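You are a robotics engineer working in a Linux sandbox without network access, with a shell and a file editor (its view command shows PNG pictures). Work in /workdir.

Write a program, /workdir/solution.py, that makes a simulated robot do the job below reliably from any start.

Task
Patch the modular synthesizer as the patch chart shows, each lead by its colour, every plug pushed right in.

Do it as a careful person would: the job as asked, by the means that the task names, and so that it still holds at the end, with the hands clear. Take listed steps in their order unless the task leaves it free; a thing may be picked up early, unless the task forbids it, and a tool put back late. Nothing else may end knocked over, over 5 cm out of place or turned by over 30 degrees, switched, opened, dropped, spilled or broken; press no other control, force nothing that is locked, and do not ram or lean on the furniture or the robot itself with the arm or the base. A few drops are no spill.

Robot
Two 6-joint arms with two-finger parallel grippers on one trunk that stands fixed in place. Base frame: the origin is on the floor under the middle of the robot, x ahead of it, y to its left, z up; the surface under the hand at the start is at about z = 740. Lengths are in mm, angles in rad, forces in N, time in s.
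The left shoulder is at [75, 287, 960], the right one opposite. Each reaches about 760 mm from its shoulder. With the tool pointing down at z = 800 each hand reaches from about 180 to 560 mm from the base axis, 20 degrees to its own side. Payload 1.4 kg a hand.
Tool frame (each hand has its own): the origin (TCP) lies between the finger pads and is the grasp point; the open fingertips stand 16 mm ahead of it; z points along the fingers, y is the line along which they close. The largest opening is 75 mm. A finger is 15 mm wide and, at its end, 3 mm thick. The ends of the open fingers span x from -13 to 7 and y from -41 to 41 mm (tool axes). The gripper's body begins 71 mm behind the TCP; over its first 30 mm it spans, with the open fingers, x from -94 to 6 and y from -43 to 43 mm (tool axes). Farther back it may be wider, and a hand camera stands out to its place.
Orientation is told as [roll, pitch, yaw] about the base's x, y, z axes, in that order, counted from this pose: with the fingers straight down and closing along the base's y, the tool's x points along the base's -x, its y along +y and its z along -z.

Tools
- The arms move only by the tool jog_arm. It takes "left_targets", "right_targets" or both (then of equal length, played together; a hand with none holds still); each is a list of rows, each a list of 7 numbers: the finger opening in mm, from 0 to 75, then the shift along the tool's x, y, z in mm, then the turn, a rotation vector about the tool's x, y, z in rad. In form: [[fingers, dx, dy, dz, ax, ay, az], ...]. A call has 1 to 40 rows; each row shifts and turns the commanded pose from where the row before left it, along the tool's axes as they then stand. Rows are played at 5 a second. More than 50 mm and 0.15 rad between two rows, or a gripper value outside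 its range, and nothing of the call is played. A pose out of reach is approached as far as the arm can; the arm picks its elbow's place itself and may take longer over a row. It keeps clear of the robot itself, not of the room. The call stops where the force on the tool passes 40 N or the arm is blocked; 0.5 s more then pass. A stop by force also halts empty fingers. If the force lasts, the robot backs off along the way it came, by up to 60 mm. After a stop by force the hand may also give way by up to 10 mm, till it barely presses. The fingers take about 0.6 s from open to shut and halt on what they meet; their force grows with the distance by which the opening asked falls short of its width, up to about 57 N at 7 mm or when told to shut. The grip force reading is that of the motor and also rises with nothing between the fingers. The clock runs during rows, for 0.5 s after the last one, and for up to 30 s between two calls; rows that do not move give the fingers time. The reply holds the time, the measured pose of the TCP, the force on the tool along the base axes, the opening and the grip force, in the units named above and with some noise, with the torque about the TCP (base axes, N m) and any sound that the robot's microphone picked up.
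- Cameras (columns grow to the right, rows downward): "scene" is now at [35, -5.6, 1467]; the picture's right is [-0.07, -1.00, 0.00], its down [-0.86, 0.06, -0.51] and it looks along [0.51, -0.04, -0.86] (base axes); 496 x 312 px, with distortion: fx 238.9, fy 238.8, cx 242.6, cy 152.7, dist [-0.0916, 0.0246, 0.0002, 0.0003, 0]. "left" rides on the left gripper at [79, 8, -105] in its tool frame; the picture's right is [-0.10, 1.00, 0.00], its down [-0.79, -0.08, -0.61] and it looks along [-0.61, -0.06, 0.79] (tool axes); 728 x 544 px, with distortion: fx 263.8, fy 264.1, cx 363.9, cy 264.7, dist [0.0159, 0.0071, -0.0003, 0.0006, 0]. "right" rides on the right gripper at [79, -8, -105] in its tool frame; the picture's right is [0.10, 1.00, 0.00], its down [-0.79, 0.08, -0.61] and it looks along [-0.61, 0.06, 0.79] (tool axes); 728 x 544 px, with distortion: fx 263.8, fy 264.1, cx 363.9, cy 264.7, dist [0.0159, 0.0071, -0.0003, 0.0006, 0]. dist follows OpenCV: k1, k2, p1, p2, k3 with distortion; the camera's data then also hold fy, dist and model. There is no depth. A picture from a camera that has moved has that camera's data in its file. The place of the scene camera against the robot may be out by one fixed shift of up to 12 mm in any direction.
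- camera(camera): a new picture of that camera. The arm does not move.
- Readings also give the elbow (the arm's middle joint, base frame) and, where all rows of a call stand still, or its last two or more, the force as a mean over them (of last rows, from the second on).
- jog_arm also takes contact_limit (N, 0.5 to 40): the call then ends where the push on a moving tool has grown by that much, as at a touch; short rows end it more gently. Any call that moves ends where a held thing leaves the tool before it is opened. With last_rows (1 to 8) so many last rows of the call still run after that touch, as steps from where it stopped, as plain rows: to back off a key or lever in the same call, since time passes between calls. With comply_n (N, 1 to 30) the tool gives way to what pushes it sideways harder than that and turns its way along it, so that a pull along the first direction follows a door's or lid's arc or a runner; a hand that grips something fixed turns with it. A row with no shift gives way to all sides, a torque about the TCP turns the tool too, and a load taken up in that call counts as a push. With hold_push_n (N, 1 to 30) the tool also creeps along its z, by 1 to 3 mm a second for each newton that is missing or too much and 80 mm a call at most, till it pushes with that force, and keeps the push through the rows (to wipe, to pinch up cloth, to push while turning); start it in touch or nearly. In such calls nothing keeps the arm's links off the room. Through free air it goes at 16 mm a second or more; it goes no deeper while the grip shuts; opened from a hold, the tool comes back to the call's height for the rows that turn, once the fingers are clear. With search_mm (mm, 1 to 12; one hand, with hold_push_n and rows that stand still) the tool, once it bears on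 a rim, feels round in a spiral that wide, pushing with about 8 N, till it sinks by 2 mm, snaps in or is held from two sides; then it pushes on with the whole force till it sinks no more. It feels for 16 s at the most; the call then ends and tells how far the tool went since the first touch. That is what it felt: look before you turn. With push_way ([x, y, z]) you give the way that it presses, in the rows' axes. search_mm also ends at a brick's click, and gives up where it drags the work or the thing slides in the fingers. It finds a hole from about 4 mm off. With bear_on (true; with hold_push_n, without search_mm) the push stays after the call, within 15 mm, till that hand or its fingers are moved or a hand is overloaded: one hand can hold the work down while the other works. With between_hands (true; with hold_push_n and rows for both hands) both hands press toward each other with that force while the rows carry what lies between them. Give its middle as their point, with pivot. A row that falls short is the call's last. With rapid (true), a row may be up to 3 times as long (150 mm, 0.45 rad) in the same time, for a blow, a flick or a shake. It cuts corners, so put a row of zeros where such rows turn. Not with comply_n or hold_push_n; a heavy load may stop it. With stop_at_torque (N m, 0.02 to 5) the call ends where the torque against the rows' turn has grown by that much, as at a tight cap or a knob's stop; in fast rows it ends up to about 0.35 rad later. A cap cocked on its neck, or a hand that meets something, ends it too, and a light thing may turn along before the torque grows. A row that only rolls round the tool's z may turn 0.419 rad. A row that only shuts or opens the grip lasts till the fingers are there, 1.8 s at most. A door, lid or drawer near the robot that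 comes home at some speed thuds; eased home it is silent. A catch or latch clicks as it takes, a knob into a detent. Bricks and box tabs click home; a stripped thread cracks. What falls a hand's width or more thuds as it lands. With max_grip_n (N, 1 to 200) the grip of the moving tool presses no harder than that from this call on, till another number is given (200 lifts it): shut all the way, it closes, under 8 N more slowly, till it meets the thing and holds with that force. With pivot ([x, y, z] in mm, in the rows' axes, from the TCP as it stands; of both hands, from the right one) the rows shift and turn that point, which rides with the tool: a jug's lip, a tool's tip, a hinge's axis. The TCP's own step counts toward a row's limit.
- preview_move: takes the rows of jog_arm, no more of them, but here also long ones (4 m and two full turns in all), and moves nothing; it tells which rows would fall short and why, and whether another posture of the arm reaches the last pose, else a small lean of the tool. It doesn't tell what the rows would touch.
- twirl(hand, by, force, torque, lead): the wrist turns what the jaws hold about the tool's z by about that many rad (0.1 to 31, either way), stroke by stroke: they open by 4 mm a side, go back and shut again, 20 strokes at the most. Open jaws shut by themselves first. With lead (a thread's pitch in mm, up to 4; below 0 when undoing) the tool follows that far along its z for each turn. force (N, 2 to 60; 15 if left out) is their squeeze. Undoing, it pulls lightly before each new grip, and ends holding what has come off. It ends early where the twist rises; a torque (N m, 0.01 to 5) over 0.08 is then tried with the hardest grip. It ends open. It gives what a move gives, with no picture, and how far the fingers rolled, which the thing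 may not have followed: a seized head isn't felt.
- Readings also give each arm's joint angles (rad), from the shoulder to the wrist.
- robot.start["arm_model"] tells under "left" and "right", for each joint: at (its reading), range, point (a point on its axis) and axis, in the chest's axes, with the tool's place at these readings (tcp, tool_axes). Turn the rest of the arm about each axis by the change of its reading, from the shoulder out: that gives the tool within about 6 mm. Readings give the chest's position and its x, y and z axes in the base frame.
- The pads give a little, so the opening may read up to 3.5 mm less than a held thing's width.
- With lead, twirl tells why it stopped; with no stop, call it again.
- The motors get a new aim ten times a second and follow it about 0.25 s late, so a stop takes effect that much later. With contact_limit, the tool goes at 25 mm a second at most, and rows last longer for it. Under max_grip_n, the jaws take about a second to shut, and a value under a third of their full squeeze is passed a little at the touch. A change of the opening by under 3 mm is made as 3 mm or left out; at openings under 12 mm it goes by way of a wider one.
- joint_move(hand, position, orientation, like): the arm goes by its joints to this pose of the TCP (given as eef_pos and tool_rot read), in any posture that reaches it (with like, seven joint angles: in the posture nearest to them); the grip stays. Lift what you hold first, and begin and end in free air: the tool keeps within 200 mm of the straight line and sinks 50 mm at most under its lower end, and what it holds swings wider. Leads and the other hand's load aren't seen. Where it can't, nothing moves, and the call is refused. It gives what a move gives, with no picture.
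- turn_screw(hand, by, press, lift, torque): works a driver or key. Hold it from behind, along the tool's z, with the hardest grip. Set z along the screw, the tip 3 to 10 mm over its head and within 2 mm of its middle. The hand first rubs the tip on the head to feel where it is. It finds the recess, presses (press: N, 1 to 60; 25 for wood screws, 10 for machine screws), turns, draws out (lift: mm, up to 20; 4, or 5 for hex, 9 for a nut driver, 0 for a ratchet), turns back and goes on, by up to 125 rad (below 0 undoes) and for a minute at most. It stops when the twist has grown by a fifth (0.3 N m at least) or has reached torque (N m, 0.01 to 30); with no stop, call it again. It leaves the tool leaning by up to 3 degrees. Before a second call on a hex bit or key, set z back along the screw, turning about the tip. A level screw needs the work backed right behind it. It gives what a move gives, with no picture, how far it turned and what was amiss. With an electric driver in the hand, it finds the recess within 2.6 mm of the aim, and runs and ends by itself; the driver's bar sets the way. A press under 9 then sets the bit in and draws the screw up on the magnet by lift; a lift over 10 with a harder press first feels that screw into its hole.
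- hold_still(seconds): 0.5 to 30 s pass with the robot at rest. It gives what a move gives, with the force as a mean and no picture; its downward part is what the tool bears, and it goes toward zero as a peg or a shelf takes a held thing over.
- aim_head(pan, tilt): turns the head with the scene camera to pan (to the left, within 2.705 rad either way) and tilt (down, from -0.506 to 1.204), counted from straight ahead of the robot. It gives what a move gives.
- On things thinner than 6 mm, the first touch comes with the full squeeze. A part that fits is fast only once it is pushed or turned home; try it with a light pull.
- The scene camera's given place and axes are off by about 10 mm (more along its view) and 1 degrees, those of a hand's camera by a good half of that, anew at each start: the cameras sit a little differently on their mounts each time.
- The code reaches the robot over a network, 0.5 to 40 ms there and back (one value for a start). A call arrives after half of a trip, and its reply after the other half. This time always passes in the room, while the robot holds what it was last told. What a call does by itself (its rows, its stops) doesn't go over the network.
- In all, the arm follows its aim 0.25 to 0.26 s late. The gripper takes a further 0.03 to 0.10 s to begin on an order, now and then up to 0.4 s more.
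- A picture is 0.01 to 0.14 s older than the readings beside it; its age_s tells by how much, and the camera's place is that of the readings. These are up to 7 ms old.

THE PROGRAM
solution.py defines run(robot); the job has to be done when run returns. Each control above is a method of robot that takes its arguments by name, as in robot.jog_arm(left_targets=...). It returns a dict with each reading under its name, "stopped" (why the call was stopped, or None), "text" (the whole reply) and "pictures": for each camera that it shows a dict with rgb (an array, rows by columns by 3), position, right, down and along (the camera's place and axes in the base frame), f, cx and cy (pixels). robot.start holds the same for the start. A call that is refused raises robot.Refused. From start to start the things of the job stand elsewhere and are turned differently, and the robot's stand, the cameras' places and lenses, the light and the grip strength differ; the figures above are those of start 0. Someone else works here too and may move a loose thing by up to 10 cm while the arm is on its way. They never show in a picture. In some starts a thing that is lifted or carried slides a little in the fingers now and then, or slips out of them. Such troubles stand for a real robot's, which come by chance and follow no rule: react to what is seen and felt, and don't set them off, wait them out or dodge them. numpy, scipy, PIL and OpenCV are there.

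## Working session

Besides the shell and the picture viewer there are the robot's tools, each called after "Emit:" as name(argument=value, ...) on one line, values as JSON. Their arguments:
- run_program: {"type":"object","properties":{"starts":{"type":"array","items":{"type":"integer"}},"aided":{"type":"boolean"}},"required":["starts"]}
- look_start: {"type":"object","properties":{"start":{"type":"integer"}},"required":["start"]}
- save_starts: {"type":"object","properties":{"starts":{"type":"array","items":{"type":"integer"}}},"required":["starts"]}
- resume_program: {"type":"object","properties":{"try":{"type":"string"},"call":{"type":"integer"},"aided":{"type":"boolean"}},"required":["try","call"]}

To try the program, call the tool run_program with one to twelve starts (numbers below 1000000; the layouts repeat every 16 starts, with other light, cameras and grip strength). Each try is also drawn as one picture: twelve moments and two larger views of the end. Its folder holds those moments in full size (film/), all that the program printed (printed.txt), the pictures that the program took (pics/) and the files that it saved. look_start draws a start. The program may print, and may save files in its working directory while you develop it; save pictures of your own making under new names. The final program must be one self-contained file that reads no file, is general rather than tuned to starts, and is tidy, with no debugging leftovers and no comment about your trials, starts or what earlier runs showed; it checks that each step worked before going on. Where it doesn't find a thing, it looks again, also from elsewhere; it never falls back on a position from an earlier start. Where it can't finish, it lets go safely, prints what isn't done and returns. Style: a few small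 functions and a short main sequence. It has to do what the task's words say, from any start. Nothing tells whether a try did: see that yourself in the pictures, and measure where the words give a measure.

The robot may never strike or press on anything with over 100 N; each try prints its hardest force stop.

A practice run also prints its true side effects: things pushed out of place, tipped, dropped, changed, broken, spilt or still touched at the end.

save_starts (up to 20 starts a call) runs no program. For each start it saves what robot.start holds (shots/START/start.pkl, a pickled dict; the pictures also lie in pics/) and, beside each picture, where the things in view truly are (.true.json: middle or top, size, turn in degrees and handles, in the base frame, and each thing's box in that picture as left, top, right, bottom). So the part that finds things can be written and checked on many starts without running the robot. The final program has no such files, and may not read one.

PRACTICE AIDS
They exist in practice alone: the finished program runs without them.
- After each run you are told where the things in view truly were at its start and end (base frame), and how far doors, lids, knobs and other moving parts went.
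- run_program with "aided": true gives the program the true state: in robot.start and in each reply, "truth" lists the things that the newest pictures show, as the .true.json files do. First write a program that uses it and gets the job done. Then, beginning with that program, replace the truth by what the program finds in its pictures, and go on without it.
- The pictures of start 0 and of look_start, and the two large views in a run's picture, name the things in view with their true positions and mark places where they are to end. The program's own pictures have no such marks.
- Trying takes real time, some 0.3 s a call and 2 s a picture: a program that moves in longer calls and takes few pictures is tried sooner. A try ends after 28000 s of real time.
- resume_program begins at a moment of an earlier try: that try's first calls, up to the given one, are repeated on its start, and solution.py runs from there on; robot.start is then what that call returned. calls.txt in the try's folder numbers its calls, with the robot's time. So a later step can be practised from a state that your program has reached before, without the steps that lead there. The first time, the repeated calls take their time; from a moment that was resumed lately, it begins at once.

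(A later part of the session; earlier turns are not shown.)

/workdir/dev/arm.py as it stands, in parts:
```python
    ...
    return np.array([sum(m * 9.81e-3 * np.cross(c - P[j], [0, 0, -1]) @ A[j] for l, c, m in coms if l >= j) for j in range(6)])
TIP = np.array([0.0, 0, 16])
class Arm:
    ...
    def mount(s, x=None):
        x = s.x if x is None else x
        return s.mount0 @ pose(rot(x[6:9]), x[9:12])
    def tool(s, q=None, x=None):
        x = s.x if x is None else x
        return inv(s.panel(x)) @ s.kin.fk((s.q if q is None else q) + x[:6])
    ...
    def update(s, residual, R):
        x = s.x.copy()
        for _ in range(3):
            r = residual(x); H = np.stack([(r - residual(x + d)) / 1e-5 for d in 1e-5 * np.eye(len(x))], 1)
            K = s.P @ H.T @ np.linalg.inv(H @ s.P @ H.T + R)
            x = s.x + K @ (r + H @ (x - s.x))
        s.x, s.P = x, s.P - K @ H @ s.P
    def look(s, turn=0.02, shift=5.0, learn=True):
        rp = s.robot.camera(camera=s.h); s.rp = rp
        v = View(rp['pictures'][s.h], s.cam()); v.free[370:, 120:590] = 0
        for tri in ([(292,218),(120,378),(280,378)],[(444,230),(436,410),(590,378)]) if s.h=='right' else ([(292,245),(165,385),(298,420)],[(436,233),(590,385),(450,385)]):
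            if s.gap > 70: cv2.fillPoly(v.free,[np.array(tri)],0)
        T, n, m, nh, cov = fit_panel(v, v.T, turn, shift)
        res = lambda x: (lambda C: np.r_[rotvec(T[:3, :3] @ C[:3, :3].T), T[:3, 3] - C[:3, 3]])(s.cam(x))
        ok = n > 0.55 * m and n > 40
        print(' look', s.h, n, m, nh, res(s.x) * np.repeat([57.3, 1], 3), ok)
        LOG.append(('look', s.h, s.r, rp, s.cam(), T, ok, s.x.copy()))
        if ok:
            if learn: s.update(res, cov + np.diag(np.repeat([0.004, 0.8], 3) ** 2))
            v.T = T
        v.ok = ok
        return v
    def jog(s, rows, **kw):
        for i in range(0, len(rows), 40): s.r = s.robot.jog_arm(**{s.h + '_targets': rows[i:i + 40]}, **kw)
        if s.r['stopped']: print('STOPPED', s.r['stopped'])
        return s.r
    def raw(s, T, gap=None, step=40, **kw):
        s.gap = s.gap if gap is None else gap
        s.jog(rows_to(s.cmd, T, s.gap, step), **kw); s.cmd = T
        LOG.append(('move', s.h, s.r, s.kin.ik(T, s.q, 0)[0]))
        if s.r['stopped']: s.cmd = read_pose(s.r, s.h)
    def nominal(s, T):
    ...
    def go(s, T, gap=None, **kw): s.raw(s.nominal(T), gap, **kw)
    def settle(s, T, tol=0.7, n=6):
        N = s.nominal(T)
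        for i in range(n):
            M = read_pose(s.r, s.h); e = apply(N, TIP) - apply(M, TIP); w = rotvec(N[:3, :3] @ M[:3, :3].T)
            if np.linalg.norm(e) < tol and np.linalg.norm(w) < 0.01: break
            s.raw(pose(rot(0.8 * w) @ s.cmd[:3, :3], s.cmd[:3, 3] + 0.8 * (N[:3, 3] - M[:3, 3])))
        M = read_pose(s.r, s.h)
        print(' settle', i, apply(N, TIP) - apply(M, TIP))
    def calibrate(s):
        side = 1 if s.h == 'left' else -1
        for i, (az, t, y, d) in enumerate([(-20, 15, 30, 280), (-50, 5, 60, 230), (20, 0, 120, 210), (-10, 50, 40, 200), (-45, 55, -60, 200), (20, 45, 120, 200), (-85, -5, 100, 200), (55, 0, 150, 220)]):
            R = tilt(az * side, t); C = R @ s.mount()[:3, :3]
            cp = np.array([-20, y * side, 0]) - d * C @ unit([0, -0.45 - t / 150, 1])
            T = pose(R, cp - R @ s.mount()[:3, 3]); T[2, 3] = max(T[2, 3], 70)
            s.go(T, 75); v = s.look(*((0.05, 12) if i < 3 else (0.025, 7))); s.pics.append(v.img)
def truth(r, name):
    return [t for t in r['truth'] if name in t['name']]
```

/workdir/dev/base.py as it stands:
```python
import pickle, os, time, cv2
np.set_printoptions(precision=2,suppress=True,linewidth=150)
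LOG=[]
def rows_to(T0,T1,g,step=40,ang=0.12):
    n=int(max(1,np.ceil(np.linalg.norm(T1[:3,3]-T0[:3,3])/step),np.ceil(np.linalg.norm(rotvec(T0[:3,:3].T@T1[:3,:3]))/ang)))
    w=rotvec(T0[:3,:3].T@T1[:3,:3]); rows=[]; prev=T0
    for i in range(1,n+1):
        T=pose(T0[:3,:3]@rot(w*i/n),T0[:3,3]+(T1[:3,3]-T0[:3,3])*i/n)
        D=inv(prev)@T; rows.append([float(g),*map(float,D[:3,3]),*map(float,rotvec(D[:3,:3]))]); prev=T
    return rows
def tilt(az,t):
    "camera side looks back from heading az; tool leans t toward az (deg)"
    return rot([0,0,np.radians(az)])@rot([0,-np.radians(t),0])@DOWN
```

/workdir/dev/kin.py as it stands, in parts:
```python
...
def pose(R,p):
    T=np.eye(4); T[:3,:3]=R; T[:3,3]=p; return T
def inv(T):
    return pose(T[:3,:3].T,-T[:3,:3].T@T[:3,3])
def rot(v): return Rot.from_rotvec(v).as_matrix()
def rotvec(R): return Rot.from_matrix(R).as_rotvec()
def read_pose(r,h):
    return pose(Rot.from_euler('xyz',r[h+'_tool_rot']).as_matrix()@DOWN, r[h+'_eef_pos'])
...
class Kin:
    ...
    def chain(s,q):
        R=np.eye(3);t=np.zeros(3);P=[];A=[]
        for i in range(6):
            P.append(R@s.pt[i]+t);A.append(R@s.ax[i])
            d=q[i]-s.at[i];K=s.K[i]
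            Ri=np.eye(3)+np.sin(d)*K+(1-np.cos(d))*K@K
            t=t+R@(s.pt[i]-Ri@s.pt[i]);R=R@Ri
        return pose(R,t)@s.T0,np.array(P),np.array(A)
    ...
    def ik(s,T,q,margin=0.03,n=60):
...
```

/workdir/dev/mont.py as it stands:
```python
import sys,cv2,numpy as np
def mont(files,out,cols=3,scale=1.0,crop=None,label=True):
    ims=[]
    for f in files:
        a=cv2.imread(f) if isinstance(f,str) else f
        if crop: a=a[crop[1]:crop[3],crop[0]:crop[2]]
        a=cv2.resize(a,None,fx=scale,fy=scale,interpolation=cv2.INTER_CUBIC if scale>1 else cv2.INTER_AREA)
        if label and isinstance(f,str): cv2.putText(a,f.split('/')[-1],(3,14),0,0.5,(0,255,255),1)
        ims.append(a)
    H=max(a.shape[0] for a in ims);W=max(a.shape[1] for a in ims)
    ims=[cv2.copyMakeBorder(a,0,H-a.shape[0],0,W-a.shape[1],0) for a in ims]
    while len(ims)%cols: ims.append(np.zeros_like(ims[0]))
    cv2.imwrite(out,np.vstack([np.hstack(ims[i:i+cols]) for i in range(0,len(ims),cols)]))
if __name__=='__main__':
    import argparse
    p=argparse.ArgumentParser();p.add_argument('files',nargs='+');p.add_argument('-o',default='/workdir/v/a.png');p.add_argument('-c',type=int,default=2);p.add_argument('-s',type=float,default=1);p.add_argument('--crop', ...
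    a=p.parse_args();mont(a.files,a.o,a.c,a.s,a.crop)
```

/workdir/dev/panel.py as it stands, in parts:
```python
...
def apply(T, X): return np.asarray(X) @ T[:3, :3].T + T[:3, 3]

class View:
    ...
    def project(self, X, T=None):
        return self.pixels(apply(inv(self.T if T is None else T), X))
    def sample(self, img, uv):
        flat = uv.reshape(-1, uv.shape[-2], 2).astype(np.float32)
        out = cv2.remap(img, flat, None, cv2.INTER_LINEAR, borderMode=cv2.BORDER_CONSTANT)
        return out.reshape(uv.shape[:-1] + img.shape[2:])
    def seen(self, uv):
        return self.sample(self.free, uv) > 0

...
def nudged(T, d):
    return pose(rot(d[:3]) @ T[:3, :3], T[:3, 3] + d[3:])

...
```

```bash
cd /workdir; cat > dev/m6.py <<'EOF'
import cv2,numpy as np,json
np.set_printoptions(precision=2,suppress=True,linewidth=170)
# colours of plugs (most saturated pixels in true boxes) and of the table, per camera
def chroma(x): x=np.log(x.astype(float)+6); return np.stack([x[...,0]-x[...,1],x[...,2]-x[...,1]],-1)
rows={}
for s in range(16):
    for c in ['left','right','scene']:
        img=cv2.imread(f'shots/{s}/pics/000_{c}.png')[...,::-1]; T=json.load(open(f'shots/{s}/pics/000_{c}.true.json'))['things']
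        wood=[];got={}
        for t in T:
            if 'lead' in t['name'] and 'box' in t:
                l,u,r,b=t['box']; wood.append(img[max(u,0):b,max(l,0):r].reshape(-1,3))
        if not wood: continue
        wood=np.vstack(wood); wood=wood[wood.max(1)>70]
        if len(wood)<100: continue
        w=np.median(wood,0); cw=chroma(w)
        line=f'{s:2d} {c:5s} wood {w.astype(int)} {cw}'
        for t in T:
            if 'plug' in t['name'] and 'box' in t:
                l,u,r,b=t['box']; p=img[max(u,0):b+1,max(l,0):r+1].reshape(-1,3); p=p[p.max(1)>40]
                if len(p)<20: continue
                d=chroma(p)-cw; k=np.argsort(-np.linalg.norm(d,axis=1))[:max(3,len(p)//6)]
                rows.setdefault((t['name'],c=='scene'),[]).append(np.r_[np.median(d[k],0),np.median(p[k],0)/w])
        if s<16 and c!='left': print(line)
for k in sorted(rows): a=np.array(rows[k]); print(k,len(a),np.percentile(a,10,0),np.median(a,0),np.percentile(a,90,0))
EOF
python3 dev/m6.py
```

```text
 0 right wood [145 126  89] [ 0.13 -0.33]
 0 scene wood [135 112  79] [ 0.18 -0.33]
 1 right wood [175 141 106] [ 0.21 -0.27]
 1 scene wood [170 137 100] [ 0.21 -0.3 ]
 2 right wood [165 130  85] [ 0.23 -0.4 ]
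 2 scene wood [138 115  77] [ 0.17 -0.38]
 3 right wood [126  98  68] [ 0.24 -0.34]
 3 scene wood [130  97  67] [ 0.28 -0.34]
 4 right wood [182 143  96] [ 0.23 -0.38]
 4 scene wood [141 112  77] [ 0.22 -0.35]
 5 right wood [128  99  71] [ 0.24 -0.31]
 5 scene wood [132 102  72] [ 0.25 -0.33]
 6 right wood [149 128  99] [ 0.15 -0.24]
 6 scene wood [133 112  88] [ 0.16 -0.23]
 7 right wood [132 102  70] [ 0.25 -0.35]
 7 scene wood [106  88  61] [ 0.18 -0.34]
 8 right wood [183 123  86] [ 0.38 -0.34]
 8 scene wood [147 110  72] [ 0.28 -0.4 ]
 9 right wood [187 152 103] [ 0.2  -0.37]
 9 scene wood [160 124  83] [ 0.24 -0.38]
10 right wood [168 130 102] [ 0.25 -0.23]
10 scene wood [142 106  73] [ 0.28 -0.35]
11 right wood [144 115  84] [ 0.21 -0.3 ]
11 scene wood [144 108  76] [ 0.27 -0.33]
12 right wood [132 106  80] [ 0.21 -0.26]
12 scene wood [140 114  83] [ 0.2 -0.3]
13 right wood [131  98  65] [ 0.28 -0.38]
13 scene wood [107  80  51] [ 0.27 -0.41]
14 right wood [170 123  83] [ 0.31 -0.37]
14 scene wood [177 144 102] [ 0.2  -0.33]
15 right wood [160 128 100] [ 0.21 -0.23]
15 scene wood [157 124  88] [ 0.23 -0.32]
('blue plug', False) 27 [-0.7   0.81  0.3   0.56  1.43] [-0.61  0.89  0.34  0.7   1.74] [-0.47  0.94  0.42  0.79  2.12]
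('blue plug', True) 21 [-0.5   0.66  0.36  0.55  1.18] [-0.42  0.73  0.41  0.65  1.47] [-0.29  0.79  0.47  0.71  1.59]
('green plug', False) 53 [-1.1  -0.44  0.25  0.78  0.51] [-1.03 -0.38  0.34  1.    0.66] [-0.93 -0.31  0.41  1.3   0.87]
('green plug', True) 31 [-0.77 -0.39  0.35  0.71  0.5 ] [-0.68 -0.35  0.43  0.91  0.62] [-0.6  -0.27  0.54  1.08  0.77]
('pink plug', False) 59 [0.39 0.57 0.96 0.56 1.09] [0.48 0.65 1.23 0.75 1.47] [0.53 0.68 1.44 0.94 1.78]
('pink plug', True) 30 [0.35 0.46 0.89 0.54 0.99] [0.38 0.49 1.14 0.79 1.29] [0.41 0.53 1.45 0.98 1.72]
('red plug', False) 56 [0.73 0.09 0.78 0.26 0.29] [0.98 0.15 1.01 0.35 0.4 ] [1.05 0.2  1.19 0.47 0.56]
('red plug', True) 28 [ 0.69 -0.06  0.68  0.29  0.28] [ 0.76 -0.    0.9   0.38  0.36] [0.83 0.07 1.04 0.46 0.47]
('yellow plug', False) 50 [-0.02 -1.46  0.89  0.84  0.2 ] [ 0.02 -1.27  1.31  1.3   0.3 ] [ 0.05 -1.08  1.49  1.52  0.4 ]
('yellow plug', True) 31 [-0.02 -0.86  1.08  1.04  0.47] [ 0.   -0.67  1.23  1.24  0.58] [ 0.04 -0.56  1.41  1.42  0.68]
```

```bash
cd /workdir; cat > dev/plug.py <<'EOF'
TABLE, RADIUS = -46.0, 5.5
TINTS = {'red': (1.2, -0.17), 'yellow': (0.24, -1.6), 'blue': (-0.39, 0.56), 'green': (-0.8, -0.7), 'pink': (0.7, 0.33)}
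BACKDROPS = [(0.22, -0.33), (0.08, -0.08), (-0.15, 0.25), (0.38, 0.1), (0.55, -0.35)]

def colour_map(view, colour):
    x = np.log(view.img + 6)
    c = np.stack([x[..., 0] - x[..., 1], x[..., 2] - x[..., 1]], -1)
    own = np.array(TINTS[colour], np.float32)
    out = np.ones(c.shape[:2], np.float32)
    for other in BACKDROPS + [t for k, t in TINTS.items() if k != colour]:
        d = own - np.array(other, np.float32)
        out = np.minimum(out, (c - np.array(other, np.float32)) @ (d / (d @ d)))
    return np.clip((out - 0.15) / 0.6, 0, 1) * (view.img.max(-1) > 30)

def outline():
    """Probe points round a plug: along it, across it, toward the rim, weight."""
    rows = [(s, k * t, 0, w) for s in (-11, -7, -3, 1, 5, 9, 11.5) for k in (-1, 1) for t, w in ((4.3, 1), (6.7, -1))]
    rows += [(s, t, np.sqrt(30 - t * t), w) for t in (-3, 0, 3) for s, w in ((11.8, 1), (14.2, -1))]
    rows += [(s, 0, 0, 1) for s in (-8, 0, 8, -16, -21, -27)] + [(s, t, 0, -1) for s in (-17, -22) for t in (-5.7, 5.7)] + [(s, 0, 0, -1) for s in (20, 24)]
    return np.array(rows, float)
PROBES = outline()

def plug_score(view, cmap, c, a):
    v = c - view.T[:3, 3]
    n = np.cross(a, v); n /= np.linalg.norm(n, axis=-1, keepdims=True)
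    m = np.cross(n, a) * -np.sign((a * v).sum(-1, keepdims=True))
    X = c[:, None] + PROBES[:, :3] @ np.stack([a, n, m], 1)
    return view.sample(cmap, view.project(X)) @ PROBES[:, 3] / PROBES[:, 3].clip(0).sum()

def cem(score, mean, sigma, rounds=8, n=300):
    rng = np.random.default_rng(0); cov = np.diag(np.square(sigma))
    for _ in range(rounds):
        x = rng.multivariate_normal(mean, cov, n); s = score(x)
        best = x[np.argsort(-s)[:n // 10]]
        mean, cov = best.mean(0), np.cov(best.T) * 1.2 + 0.1 * cov
    return mean, float(score(mean[None])[0])

def flat(x): return np.c_[x[:, :2], np.full(len(x), TABLE + RADIUS)], np.c_[np.cos(x[:, 2]), np.sin(x[:, 2]), np.zeros(len(x))]
def fit_flat(view, colour, c, heading, spread=6):
    cm = colour_map(view, colour)
    x, s = cem(lambda x: plug_score(view, cm, *flat(x)), np.r_[c[:2], heading], [spread, spread, 0.2], n=600)
    return flat(x[None])[0][0], x[2], s
EOF
python3 - <<'EOF'
s=open('/workdir/dev/arm.py').read()
s=s.replace("ok = n > 0.55 * m and n > 40","ok = n > 0.55 * m and n > 40 and np.linalg.norm(res(s.x)[3:]) < 2.5 * shift and (nh > 2 or shift < 7)")
s=s.replace("if s.r['stopped']: s.cmd","if 'out of reach' in s.r['text']: print([l for l in s.r['text'].split('\\n') if 'reach' in l])\n        if s.r['stopped'] or 'out of reach' in s.r['text']: s.cmd")
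s=s.replace("[(-20, 15, 30, 280), (-50, 5, 60, 230), (20, 0, 120, 210), (-10, 50, 40, 200), (-45, 55, -60, 200), (20, 45, 120, 200), (-85, -5, 100, 200), (55, 0, 150, 220)]","[(-20, 25, 30, 280), (-50, 20, 60, 250), (20, 15, 120, 240), (-10, 50, 40, 220), (-45, 55, -60, 220), (20, 45, 120, 220), (-75, 5, 100, 220), (0, 58, 0, 170)]")
s=s.replace("TIP = np.array([0.0, 0, 16])","TIP = np.array([0.0, 0, 12])")
s=s.replace("def truth(","""    def find_tips(s):
        g = np.percentile(s.pics, 80, axis=0).max(-1); v = View(s.rp['pictures'][s.h], s.mount())
        X = np.array([[5, -38.7, 16], [5, 38.7, 16]]); seen = []
        for u, w in np.rint(v.project(X)).astype(int):
            win = g[w - 25:w + 25, u - 25:u + 25]; lab = cv2.connectedComponents((win < (np.percentile(win[-10:], 20) + np.percentile(win[:10], 30)) / 2).astype(np.uint8))[1]
            ys, xs = np.nonzero(lab == np.bincount(lab[-1])[1:].argmax() + 1)
            seen.append([xs[ys <= ys.min() + 2].mean() + u - 25, ys.min() + w - 25 - 0.3])
        print('tips', seen, v.project(X))
        s.update(lambda x: (np.array(seen) - v.project(X, s.mount(x))).ravel(), 0.5 * np.eye(4))
def truth(""")
open('/workdir/dev/arm.py','w').write(s)
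EOF
cat dev/kin.py dev/base.py dev/panel.py dev/plug.py dev/arm.py > solution.py; cat >> solution.py <<'EOF'
THETA=58
HOLD=np.array([-1,0,11.0])
def show(r,name='red plug'):
    print('   truth',[(np.round(np.array(t['centre'])-[521,-94,786]).tolist(),t['yaw'],t['tilt']) for t in truth(r,name)])
def at(R,p,point=HOLD): return pose(R,np.array(p)-R@point)
def run(robot):
    A={h:Arm(robot,h) for h in ['left','right']}
    park={'left':pose(tilt(0,0),[300,450,980]),'right':pose(tilt(0,0),[300,-450,980])}
    for h in park: A[h].raw(park[h]); A[h].S0=pose(np.eye(3),[521,-94,786])
    robot.aim_head(pan=0.0,tilt=0.95)
    a=A['right']; a.calibrate(); a.find_tips(); print(np.degrees(a.x[:9]),a.x[9:12],a.x[12:])
    c=np.array([364-521,-263+94,-40.5]); hd=np.radians(-92)
    for up in [90,35,15]:
        R=tilt(np.degrees(hd)+180,THETA-90); ax=np.array([np.cos(hd),np.sin(hd),0])
        T=at(R,c-4*ax+[0,0,up]); a.go(T,26)
        if up<50: a.settle(T,1.0)
        v=a.look(); c,hd,sc=fit_flat(v,'red',c,hd); print('plug',c,np.degrees(hd),sc)
    R=tilt(np.degrees(hd)+180,THETA-90); ax=np.array([np.cos(hd),np.sin(hd),0])
    for i in range(8):
        a.raw(pose(a.cmd[:3,:3],a.cmd[:3,3]+[0,0,-3])); print('down',apply(a.tool(),HOLD)-c,a.r['right_wrist_force'])
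    v=a.look()
    a.raw(a.cmd,0); print('gap',a.r['right_finger_gap'],a.r['right_gripper_force'])
    v=a.look(); show(a.rp)
    a.go(at(R,c+[0,0,30])); v=a.look(); show(a.rp)
    a.go(at(R,c+[0,0,100])); v=a.look(); show(a.rp); show(robot.camera(camera='scene'))
    for f in [0.33,0.66,1]:
        R1=tilt(20,THETA); Rm=rot(f*rotvec(R1@R.T))@R
        a.go(at(Rm,c*(1-f)+f*np.array([-80,0,-40])+[0,0,110])); v=a.look(); show(a.rp); show(robot.camera(camera='scene'))
    a.go(at(R1,[-1,80,60])); v=a.look(); show(a.rp); show(robot.camera(camera='scene'))
    pickle.dump((robot.start,LOG,a.x,a.P,a.cmd),open('log.pkl','wb'))
EOF
```

```text
(no output)
```

Emit:
run_program(starts=[1], aided=true)

```text
start 1: the program ran to its end; ended at 55 s after 60 calls; force stops 0; side effects: sy red lead b is still touched; picture: runs/007_start1/film.png
truly, at the start (base frame, mm): red patch lead middle [388.0, -167.0, 743.0]; red plug middle [406.0, -262.0, 745.0], turned 178.0 degrees; red plug middle [364.0, -261.0, 745.0], turned 178.0 degrees; yellow patch lead middle [347.0, -24.0, 743.0]; yellow plug middle [348.0, 73.0, 745.0], turned -14.0 degrees; yellow plug middle [389.0, 63.0, 745.0], turned -14.0 degrees; blue patch lead middle [624.0, -79.0, 743.0]; blue plug middle [678.0, -160.0, 745.0], turned -158.0 degrees; blue plug middle [639.0, -175.0, 745.0], turned -158.0 degrees; green patch lead middle [443.0, 138.0, 765.0]; green plug middle [487.0, 208.0, 745.0], turned -32.0 degrees; green plug middle [522.0, 185.0, 745.0], turned -32.0 degrees; pink patch lead middle [288.0, -70.0, 743.0]; pink plug middle [312.0, -164.0, 745.0], turned -177.0 degrees; pink plug middle [270.0, -165.0, 745.0], turned -178.0 degrees; speed knob middle [308.0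, 465.0, 748.0], turned -40.0 degrees
truly, at the end (base frame, mm): red patch lead middle [509.0, -54.0, 820.0]; red plug middle [416.0, -145.0, 755.0], turned -95.0 degrees; red plug middle [521.0, -16.0, 843.0], turned 110.0 degrees; yellow patch lead middle [347.0, -24.0, 743.0]; yellow plug middle [348.0, 73.0, 745.0], turned -14.0 degrees; yellow plug middle [389.0, 63.0, 745.0], turned -14.0 degrees; blue patch lead middle [624.0, -79.0, 743.0]; blue plug middle [678.0, -160.0, 745.0], turned -158.0 degrees; blue plug middle [639.0, -175.0, 745.0], turned -158.0 degrees; green patch lead middle [443.0, 138.0, 765.0]; green plug middle [487.0, 208.0, 745.0], turned -32.0 degrees; green plug middle [522.0, 185.0, 745.0], turned -32.0 degrees; pink patch lead middle [288.0, -70.0, 743.0]; pink plug middle [312.0, -164.0, 745.0], turned -177.0 degrees; pink plug middle [270.0, -165.0, 745.0], turned -178.0 degrees; modular synthesizer middle [521.0, -94.0, 770.0], turned -90.0 degrees
.36  0.92] False
tips [[np.float64(291.7142857142857), np.float64(217.7)], [np.float64(444.70588235294116), np.float64(232.7)]] [[293.44 222.63]
 [441.63 236.48]]
[ 0.08 -0.17  0.9   1.04  0.64 -2.27 -0.13 -0.16 -0.63] [-1.82  4.48  5.09] [-0.   -7.36 -2.25  2.22]
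 look right 81 83 5 [ 0.03 -0.7   0.06  2.63  0.34  1.32] True
plug [-155.19 -166.33  -40.5 ] -92.5512965398384 0.9478049047149556
 settle 1 [-0.28  0.28 -0.25]
 look right 25 42 5 [ 0.03 -0.81 -0.17  0.88  0.6   0.3 ] False
plug [-158.41 -166.89  -40.5 ] -91.64370011534174 0.9471465375112451
 settle 5 [0.29 0.15 1.16]
 look right 32 33 2 [ 0.6  -0.25  0.43  3.81 -0.58 -1.58] False
plug [-158.17 -167.23  -40.5 ] -91.4324368028687 0.9568562663119772
down [ 0.07  4.22 14.  ] [-0.2, 0.0, 0.6]
down [ 1.3   4.92 12.66] [-0.9, -0.1, 0.4]
down [ 1.23  4.91 10.03] [-0.7, -0.7, 0.4]
down [1.71 5.19 6.97] [-1.5, -1.5, 2.5]
down [1.72 5.17 4.88] [-1.9, -0.3, 2.0]
down [1.48 5.03 2.18] [-1.3, -1.2, 0.2]
down [ 1.7   5.16 -1.84] [-1.6, -1.2, 1.4]
down [ 1.43  4.35 -1.85] [-2.0, -0.2, 2.8]
 look right 18 22 4 [-0.05  0.91 -0.1   3.97  1.98  3.5 ] False
gap 9.3 52.0
 look right 18 22 4 [-0.12  0.99 -0.12  3.85  1.89  3.71] False
   truth [([-115.0, -168.0, -41.0], 178.0, 90), ([-155.0, -167.0, -41.0], 178.0, 90)]
 look right 17 38 6 [-0.06 -0.81  0.11  0.56  2.51 -0.72] False
   truth [([-114.0, -168.0, -40.0], 178.0, 90), ([-159.0, -169.0, -13.0], 178.0, 90)]
 look right 89 92 5 [ 0.18 -0.45  0.3   1.65  0.79  0.08] True
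   truth [([-110.0, -170.0, -40.0], -174.0, 90), ([-161.0, -171.0, 55.0], 178.0, 91)]
   truth [([-110.0, -170.0, -40.0], -173.0, 90), ([-161.0, -171.0, 56.0], 178.0, 91)]
 look right 91 135 6 [-0.21  0.18  0.34  0.24  1.17  1.01] True
   truth [([-103.0, -162.0, -40.0], 165.0, 90), ([-135.0, -114.0, 66.0], 158.0, 63)]
   truth [([-103.0, -162.0, -40.0], 164.0, 90), ([-135.0, -114.0, 66.0], 158.0, 63)]
 look right 108 186 6 [-0.08  0.03  0.1  -0.45  0.4   0.56] True
   truth [([-99.0, -158.0, -40.0], -21.0, 90), ([-110.0, -61.0, 63.0], 132.0, 34)]
   truth [([-98.0, -158.0, -40.0], -17.0, 90), ([-110.0, -60.0, 63.0], 132.0, 33)]
 look right 116 175 4 [ 0.07 -0.29 -0.06  0.3  -1.53  0.02] True
   truth [([-73.0, -136.0, -38.0], -31.0, 74), ([-78.0, -2.0, 69.0], 110.0, 1)]
   truth [([-77.0, -1.0, 69.0], 110.0, 0)]
 look right 73 106 0 [-0.32  0.08 -0.2   0.15 -1.08  1.2 ] True
   truth [([0.0, 77.0, 57.0], 110.0, 0)]
   truth [([-105.0, -51.0, -31.0], -95.0, 55), ([0.0, 78.0, 57.0], 110.0, 0)]
```

```bash
cd /workdir; R=runs/007_start1; ls $R/pics/*.png | tail -14 | tr '\n' ' '; python3 dev/mont.py $(ls $R/pics/*right.png | tail -7 | sed -n '1p;3p;6p;7p') $(ls $R/film/* | tail -2) -c 2; ls $R/film; tail -5 $R/calls.txt
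```

```text
runs/007_start1/pics/037_right.png runs/007_start1/pics/047_right.png runs/007_start1/pics/049_right.png runs/007_start1/pics/051_right.png runs/007_start1/pics/054_right.png runs/007_start1/pics/055_scene.png runs/007_start1/pics/057_right.png runs/007_start1/pics/058_scene.png runs/007_start1/pics/060_right.png runs/007_start1/pics/061_scene.png runs/007_start1/pics/063_right.png runs/007_start1/pics/064_scene.png runs/007_start1/pics/066_right.png runs/007_start1/pics/067_scene.png 00_0s.png
01_7s.png
02_14s.png
03_31s.png
04_36s.png
05_41s.png
06_47s.png
07_48s.png
08_49s.png
09_53s.png
10_55s.png
11_55s.png
56 53.2 s camera
57 53.4 s camera
58 54.5 s jog_arm
59 54.5 s camera
60 54.7 s camera
```

View /workdir/v/a.png

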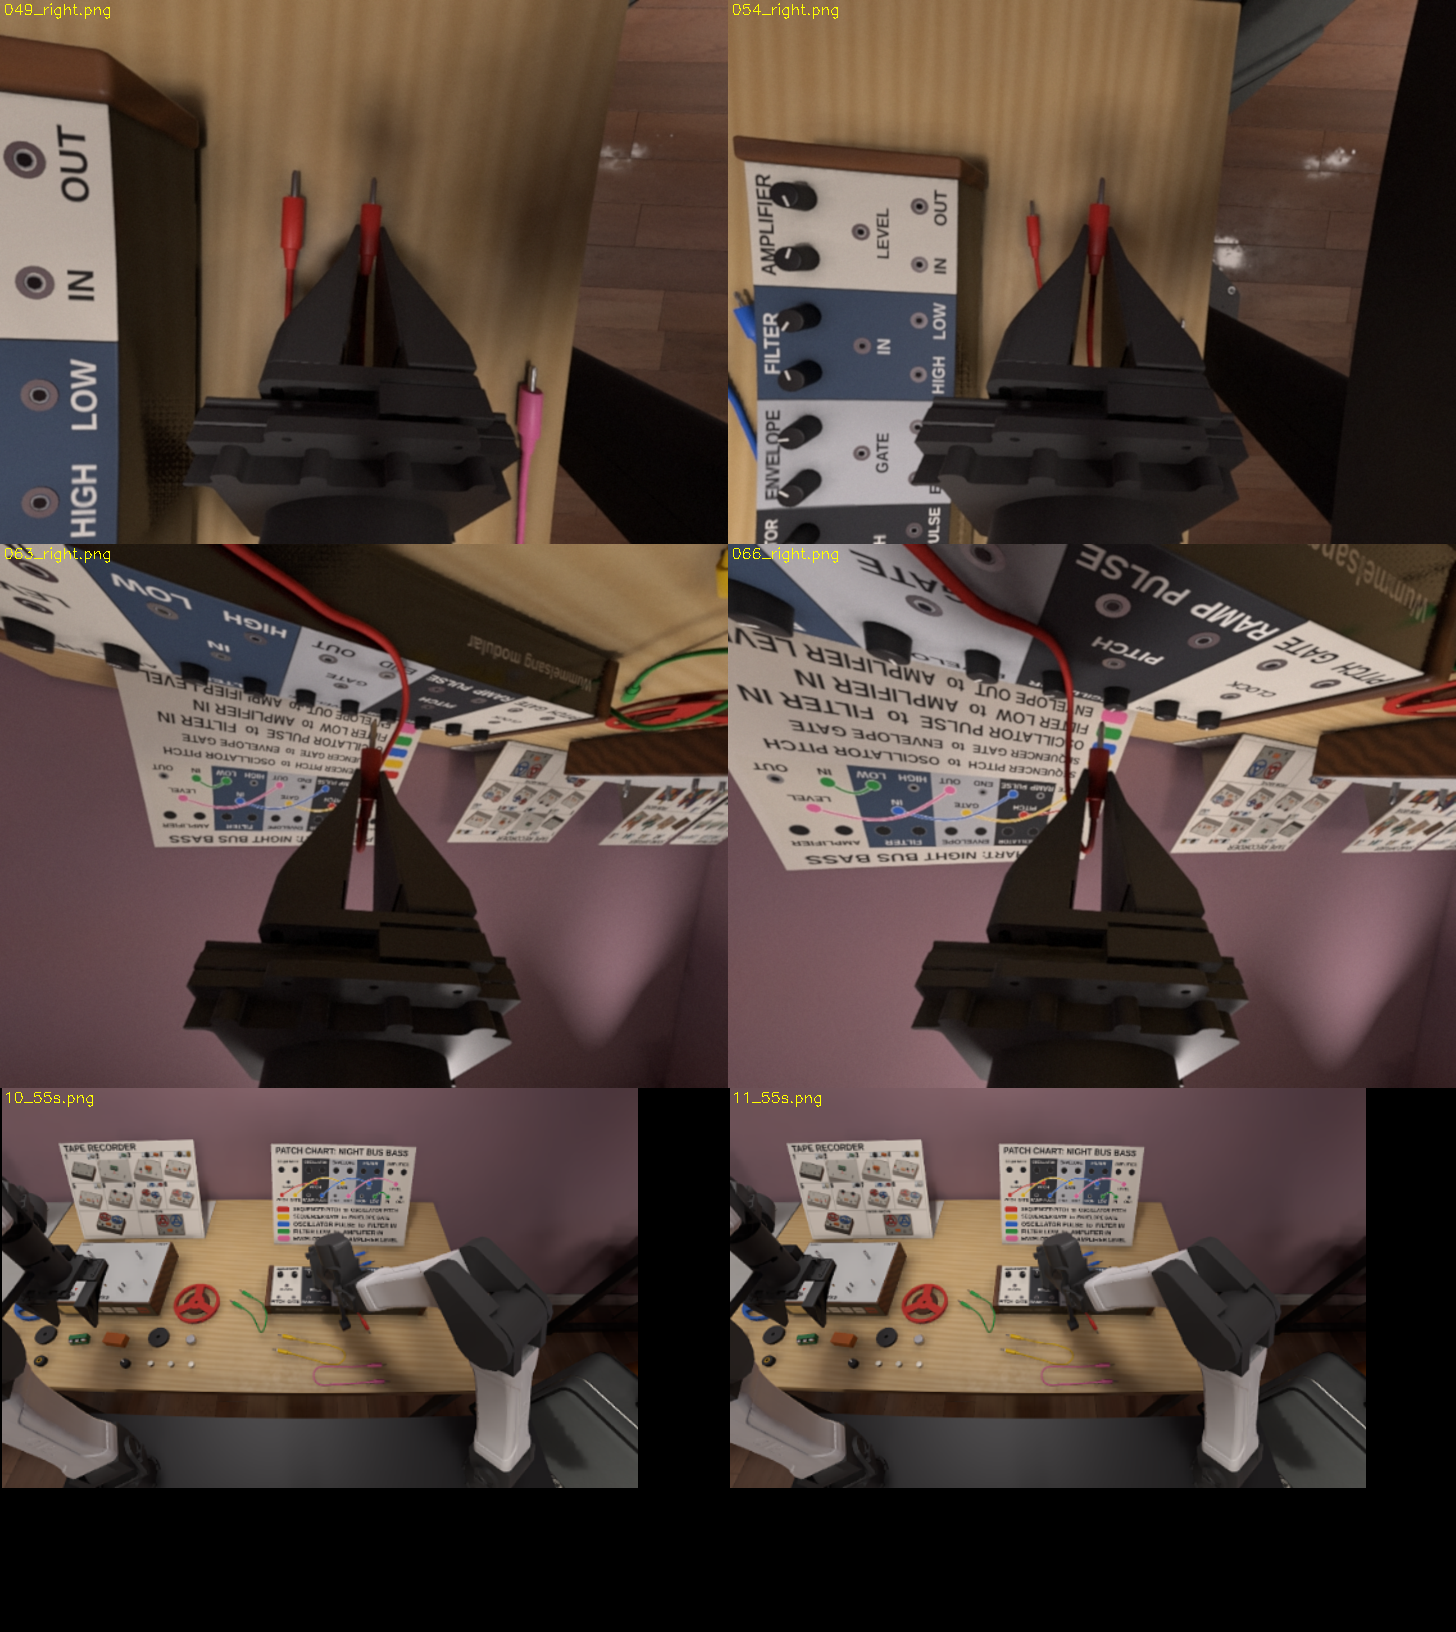

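```bash
cd /workdir; cat dev/kin.py dev/base.py dev/panel.py dev/plug.py dev/arm.py > solution.py; cat >> solution.py <<'EOF'
THETA=58
HOLD=np.array([-1,0,11.0])
def tr(r,name='red plug'):
    return [(np.round(np.array(t['centre'])-[521,-94,786]).tolist(),t['yaw'],t['tilt']) for t in truth(r,name)]
def at(R,p,point=HOLD): return pose(R,np.array(p)-R@point)
def extra(r): return [l for l in r['text'].split('\n') if not l.startswith(('left_','right_','chest','head','time','right joints'))]
def run(robot):
    start,_,x,P,cmd=pickle.load(open('/workdir/runs/007_start1/log.pkl','rb'))
    r0=robot.start; robot.start=start
    a=Arm(robot,'right'); a.x,a.P,a.cmd,a.gap=x,P,cmd,0; a.S0=pose(np.eye(3),[521,-94,786]); a.r=robot.hold_still(seconds=0.5)
    R1=tilt(20,THETA)
    T=at(R1,[-2,82,42]); a.go(T); a.settle(T); v=a.look(); print(tr(a.rp), apply(v.T@inv(a.mount()),HOLD))
    for i in range(14):
        a.raw(pose(a.cmd[:3,:3],a.cmd[:3,3]+[0,0,-3])); rp=robot.camera(camera='right')
        print('down',apply(a.tool(),HOLD),a.r['right_wrist_force'],tr(rp)[-1],extra(a.r))
    a.raw(a.cmd,22); print(tr(robot.camera(camera='right')))
    a.raw(a.cmd@pose(np.eye(3),[0,0,-50])); print(tr(robot.camera(camera='right')))
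    a.raw(pose(tilt(0,0),[300,-450,980]));  print(tr(robot.camera(camera='scene')))
EOF
```

```text
(no output)
```

Emit:
resume_program(try="007_start1", call=60, aided=true)

```text
start 1: the program ran to its end; ended at 73 s after 39 calls; force stops 0; side effects: none; picture: runs/008_start1/film.png
truly, at the start (base frame, mm): red patch lead middle [388.0, -167.0, 743.0]; red plug middle [406.0, -262.0, 745.0], turned 178.0 degrees; red plug middle [364.0, -261.0, 745.0], turned 178.0 degrees; yellow patch lead middle [347.0, -24.0, 743.0]; yellow plug middle [348.0, 73.0, 745.0], turned -14.0 degrees; yellow plug middle [389.0, 63.0, 745.0], turned -14.0 degrees; blue patch lead middle [624.0, -79.0, 743.0]; blue plug middle [678.0, -160.0, 745.0], turned -158.0 degrees; blue plug middle [639.0, -175.0, 745.0], turned -158.0 degrees; green patch lead middle [443.0, 138.0, 765.0]; green plug middle [487.0, 208.0, 745.0], turned -32.0 degrees; green plug middle [522.0, 185.0, 745.0], turned -32.0 degrees; pink patch lead middle [288.0, -70.0, 743.0]; pink plug middle [312.0, -164.0, 745.0], turned -177.0 degrees; pink plug middle [270.0, -165.0, 745.0], turned -178.0 degrees; speed knob middle [308.0, 465.0, 748.0], turned -40.0 degrees
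truly, at the end (base frame, mm): red patch lead middle [403.0, -45.0, 755.0]; red plug middle [405.0, -148.0, 747.0], turned 166.0 degrees; red plug middle [428.0, -51.0, 746.0], turned -47.0 degrees; yellow patch lead middle [347.0, -24.0, 743.0]; yellow plug middle [348.0, 73.0, 745.0], turned -14.0 degrees; yellow plug middle [389.0, 63.0, 745.0], turned -14.0 degrees; blue patch lead middle [624.0, -79.0, 743.0]; blue plug middle [678.0, -160.0, 745.0], turned -158.0 degrees; blue plug middle [639.0, -175.0, 745.0], turned -158.0 degrees; green patch lead middle [443.0, 138.0, 765.0]; green plug middle [487.0, 208.0, 745.0], turned -32.0 degrees; green plug middle [522.0, 185.0, 745.0], turned -32.0 degrees; pink patch lead middle [288.0, -70.0, 743.0]; pink plug middle [312.0, -164.0, 745.0], turned -177.0 degrees; pink plug middle [270.0, -165.0, 745.0], turned -178.0 degrees; speed knob middle [308.0, 465.0, 748.0], turned -40.0 degrees
 settle 2 [0.36 0.12 0.24]
 look right 76 113 0 [-0.35  0.17 -0.16 -0.61 -1.02 -0.15] True
[([-105.0, -51.0, -31.0], -92.0, 55), ([0.0, 82.0, 38.0], 110.0, 1)] [-2.16 80.92 41.66]
down [-2.08 81.82 39.01] [-1.5, -0.8, 0.7] ([0.0, 82.0, 35.0], 110.0, 1) []
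down [-1.04 82.59 37.81] [-1.9, -1.5, 0.9] ([1.0, 83.0, 34.0], 110.0, 0) []
down [-0.19 83.23 36.76] [0.2, -0.1, 0.5] ([2.0, 83.0, 33.0], 110.0, 0) []
down [-0.06 83.33 33.27] [-0.3, -1.0, 2.4] ([2.0, 83.0, 30.0], 110.0, 0) []
down [ 0.73 83.92 32.56] [0.5, 0.7, 0.8] ([3.0, 84.0, 29.0], 110.0, 0) []
down [ 1.68 84.63 31.7 ] [-1.1, -0.1, 2.1] ([4.0, 85.0, 29.0], 110.0, 1) []
down [ 4.12 85.11 32.48] [-1.9, -2.2, 1.8] ([6.0, 86.0, 29.0], 110.0, 1) []
down [ 4.87 86.58 31.74] [-0.4, -0.4, 2.3] ([8.0, 87.0, 29.0], 110.0, 2) []
down [ 5.6  86.7  31.55] [-0.6, -0.9, 2.1] ([8.0, 87.0, 29.0], 110.0, 2) []
down [ 7.37 88.02 32.4 ] [-0.8, -0.7, 2.2] ([10.0, 88.0, 29.0], 110.0, 3) []
down [ 8.53 88.45 31.48] [-1.6, -1.0, 5.1] ([11.0, 89.0, 29.0], 110.0, 3) []
down [ 9.76 89.37 31.25] [-3.3, -1.6, 4.3] ([13.0, 90.0, 29.0], 110.0, 4) []
down [10.82 90.16 31.17] [-3.6, -1.7, 6.6] ([14.0, 91.0, 29.0], 110.0, 4) []
down [12.46 91.17 31.24] [-3.5, -2.0, 5.4] ([16.0, 92.0, 29.0], 110.0, 5) []
[([-105.0, -51.0, -31.0], -91.0, 54), ([10.0, 91.0, 28.0], 67.0, 17)]
[([-106.0, -50.0, -31.0], -82.0, 56), ([-24.0, 82.0, 31.0], 55.0, 31)]
[([-116.0, -54.0, -39.0], 166.0, 82), ([-93.0, 43.0, -40.0], -47.0, 90)]
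```

```bash
cd /workdir; cat > dev/t_head.py <<'EOF'
THETA=58
HOLD=np.array([-1,0,11.0])
def tr(r,name='red plug'):
    return [(np.round(np.array(t['centre'])-[521,-94,786]).tolist(),t['yaw'],t['tilt']) for t in truth(r,name)]
def at(R,p,point=HOLD): return pose(R,np.array(p)-R@point)
def extra(r): return [l for l in r['text'].split('\n') if not l.startswith(('left_','right_','chest','head','time','right joints'))]
def restore(robot):
    start,_,x,P,cmd=pickle.load(open('/workdir/runs/007_start1/log.pkl','rb'))
    r0=robot.start; robot.start=start
    a=Arm(robot,'right'); a.x,a.P,a.cmd,a.gap=x,P,cmd,0; a.S0=pose(np.eye(3),[521,-94,786]); a.r=robot.hold_still(seconds=0.5)
    return a
EOF
cat dev/kin.py dev/base.py dev/panel.py dev/plug.py dev/arm.py dev/t_head.py > solution.py; cat >> solution.py <<'EOF'
def run(robot):
    a=restore(robot)
    R1=tilt(20,THETA)
    T=at(R1,[-5,79,36]); a.go(T); a.settle(T); v=a.look(); print(tr(a.rp), apply(v.T@inv(a.mount()),HOLD))
    way=(a.tool()[:3,:3].T@[0,0,-1]).tolist()
    for i in range(2):
        a.jog([[0,0,0,0,0,0,0]]*5,hold_push_n=20,search_mm=5,push_way=way); rp=robot.camera(camera='right')
        print('search',a.r['time_s'],apply(a.tool(),HOLD),np.degrees(rotvec(a.tool()[:3,:3]@R1.T)),a.r['right_wrist_force'],tr(rp)[-1],extra(a.r))
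    a.raw(a.cmd,22); print(tr(robot.camera(camera='right')),extra(a.r),apply(a.tool(),HOLD))
    a.raw(a.cmd@pose(np.eye(3),[0,0,-50])); print(tr(robot.camera(camera='right')))
    a.cmd=read_pose(a.r,'right'); a.raw(pose(tilt(0,0),[300,-450,980]));  print(tr(robot.camera(camera='scene')))
    # stiffness: shut fingers on the table
    a.cmd=read_pose(a.r,'right')
    a.go(at(tilt(0,20),[-200,-300,0]),0); a.go(at(tilt(0,20),[-200,-300,-40]),0)
    rng=np.random.default_rng(0); D=[]; q0=a.kin.ik(a.cmd,a.q,0)[0]
    a.raw(pose(a.cmd[:3,:3],a.cmd[:3,3]+[0,0,-12])); base=a.cmd
    for i in range(40):
        a.raw(nudged(base,np.r_[rng.normal(size=3)*0.04,rng.normal(size=3)*3]))
        a.jog([[0,0,0,0,0,0,0]]*3)
        D.append((a.kin.ik(a.cmd,a.q,0)[0],a.q,a.r['right_wrist_force'],a.r['right_ft_torque']))
    pickle.dump((robot.start,D),open('log.pkl','wb'))
EOF
```

```text
(no output)
```

Emit:
resume_program(try="007_start1", call=60, aided=true)

```text
start 1: the program ran to its end; ended at 168 s after 101 calls; force stops 0; side effects: none; picture: runs/009_start1/film.png
truly, at the start (base frame, mm): red patch lead middle [388.0, -167.0, 743.0]; red plug middle [406.0, -262.0, 745.0], turned 178.0 degrees; red plug middle [364.0, -261.0, 745.0], turned 178.0 degrees; yellow patch lead middle [347.0, -24.0, 743.0]; yellow plug middle [348.0, 73.0, 745.0], turned -14.0 degrees; yellow plug middle [389.0, 63.0, 745.0], turned -14.0 degrees; blue patch lead middle [624.0, -79.0, 743.0]; blue plug middle [678.0, -160.0, 745.0], turned -158.0 degrees; blue plug middle [639.0, -175.0, 745.0], turned -158.0 degrees; green patch lead middle [443.0, 138.0, 765.0]; green plug middle [487.0, 208.0, 745.0], turned -32.0 degrees; green plug middle [522.0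, 185.0, 745.0], turned -32.0 degrees; pink patch lead middle [288.0, -70.0, 743.0]; pink plug middle [312.0, -164.0, 745.0], turned -177.0 degrees; pink plug middle [270.0, -165.0, 745.0], turned -178.0 degrees; speed knob middle [308.0, 465.0, 748.0], turned -40.0 degrees
truly, at the end (base frame, mm): red patch lead middle [510.0, -53.0, 811.0]; red plug middle [417.0, -145.0, 755.0], turned -90.0 degrees; red plug middle [519.0, -14.0, 807.0], turned 110.0 degrees; yellow patch lead middle [347.0, -24.0, 743.0]; yellow plug middle [348.0, 73.0, 745.0], turned -14.0 degrees; yellow plug middle [389.0, 63.0, 745.0], turned -14.0 degrees; blue patch lead middle [624.0, -79.0, 743.0]; blue plug middle [678.0, -160.0, 745.0], turned -158.0 degrees; blue plug middle [639.0, -175.0, 745.0], turned -158.0 degrees; green patch lead middle [443.0, 138.0, 765.0]; green plug middle [487.0, 208.0, 745.0], turned -32.0 degrees; green plug middle [522.0, 185.0, 745.0], turned -32.0 degrees; pink patch lead middle [288.0, -70.0, 743.0]; pink plug middle [312.0, -164.0, 745.0], turned -177.0 degrees; pink plug middle [270.0, -165.0, 745.0], turned -178.0 degrees; speed knob middle [308.0, 465.0, 748.0], turned -40.0 degrees
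 settle 5 [ 0.18 -0.17  0.61]
 look right 86 118 0 [-0.19 -0.29 -0.32  0.87 -0.2  -0.51] True
[([-105.0, -51.0, -31.0], -91.0, 55), ([-3.0, 79.0, 32.0], 110.0, 1)] [-4.19 78.67 35.24]
STOPPED stopped in row 5 (right hand): it sank and bears again, or is held from two sides; the commanded pose is now the measured one
search 67.2 [-4.26 79.64 24.2 ] [ 0.79 -5.06 -2.35] [-3.1, -1.8, 3.8] ([-2.0, 80.0, 20.0], 108.0, 4) ['the right tool went since the first touch: [-2.4, 0.3, -7.0]', 'stopped in row 5 (right hand): it sank and bears again, or is held from two sides; the commanded pose is now the measured one']
search 84.9 [-7.27 80.87 20.6 ] [  6.38 -13.78  -4.11] [-1.6, -2.7, 9.7] ([-2.0, 79.0, 20.0], 110.0, 5) ['the right tool went since the first touch: [-0.5, -1.0, -2.3]']
[([-104.0, -51.0, -31.0], -90.0, 54), ([-2.0, 80.0, 21.0], 110.0, 2)] [] [-16.34  84.84   7.81]
[([-104.0, -51.0, -31.0], -90.0, 54), ([-2.0, 80.0, 21.0], 110.0, 2)]
[([-104.0, -51.0, -31.0], -90.0, 54), ([-2.0, 80.0, 21.0], 110.0, 2)]
```

```bash
cd /workdir; R=runs/009_start1; ls $R/pics/*.png | tr '\n' ' '; python3 dev/mont.py $(ls $R/pics/*right.png | tail -5| head -4) -c 2 -s 4 --crop 270 130 490 290
cat > dev/m7.py <<'EOF'
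exec(open('dev/kin.py').read()); exec(open('dev/base.py').read())
start,D=pickle.load(open('runs/009_start1/log.pkl','rb')); k=Kin(start,'right')
E=[];Tq=[]
for qc,q,F,M in D:
    T,P,A=k.chain(q); tau=np.cross(A,T[:3,3]-P)@np.array(F)/1000+A@np.array(M)
    E.append(qc-q);Tq.append(-tau)
E=np.array(E);Tq=np.array(Tq)
for j in range(6):
    c=np.polyfit(E[:,j],Tq[:,j],1); print(j,c,'range',E[:,j].min(),E[:,j].max(),'res',np.std(Tq[:,j]-np.polyval(c,E[:,j])))
print(np.array([d[2] for d in D])[:10])
EOF
python3 dev/m7.py
```

```text
runs/009_start1/pics/070_scene.png runs/009_start1/pics/079_right.png runs/009_start1/pics/082_right.png runs/009_start1/pics/085_right.png runs/009_start1/pics/087_right.png runs/009_start1/pics/089_right.png runs/009_start1/pics/091_scene.png 0 [15.33 -0.15] range 0.0028121477129493533 0.02340195551708163 res 0.16166911216501936
1 [59.58  0.83] range 0.008688258320485587 0.05560851587136878 res 0.8044238924382181
2 [48.39 -0.11] range 0.0016086056362314416 0.03513473838308778 res 0.3713026843015674
3 [ 0.72 -0.29] range -0.13810386626943283 -0.00763268458684634 res 0.23314089723172132
4 [2.4  0.04] range -0.03623535029539893 0.02001598661763282 res 0.11706225737643348
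5 [ 4.27 -0.08] range -0.008228828850278924 0.021478910156632336 res 0.04612577724408857
[[-2.7  1.4 11.9]
 [-2.1  2.2 10.6]
 [-4.1  1.7 17.7]
 [-3.4  1.5 10.3]
 [-2.6  0.5 13.4]
 [-3.6  0.4 16.8]
 [-4.3  2.   9.1]
 [-1.5 -0.7  3.7]
 [-2.7  1.8  7.7]
 [-4.4  1.5 20.1]]
```

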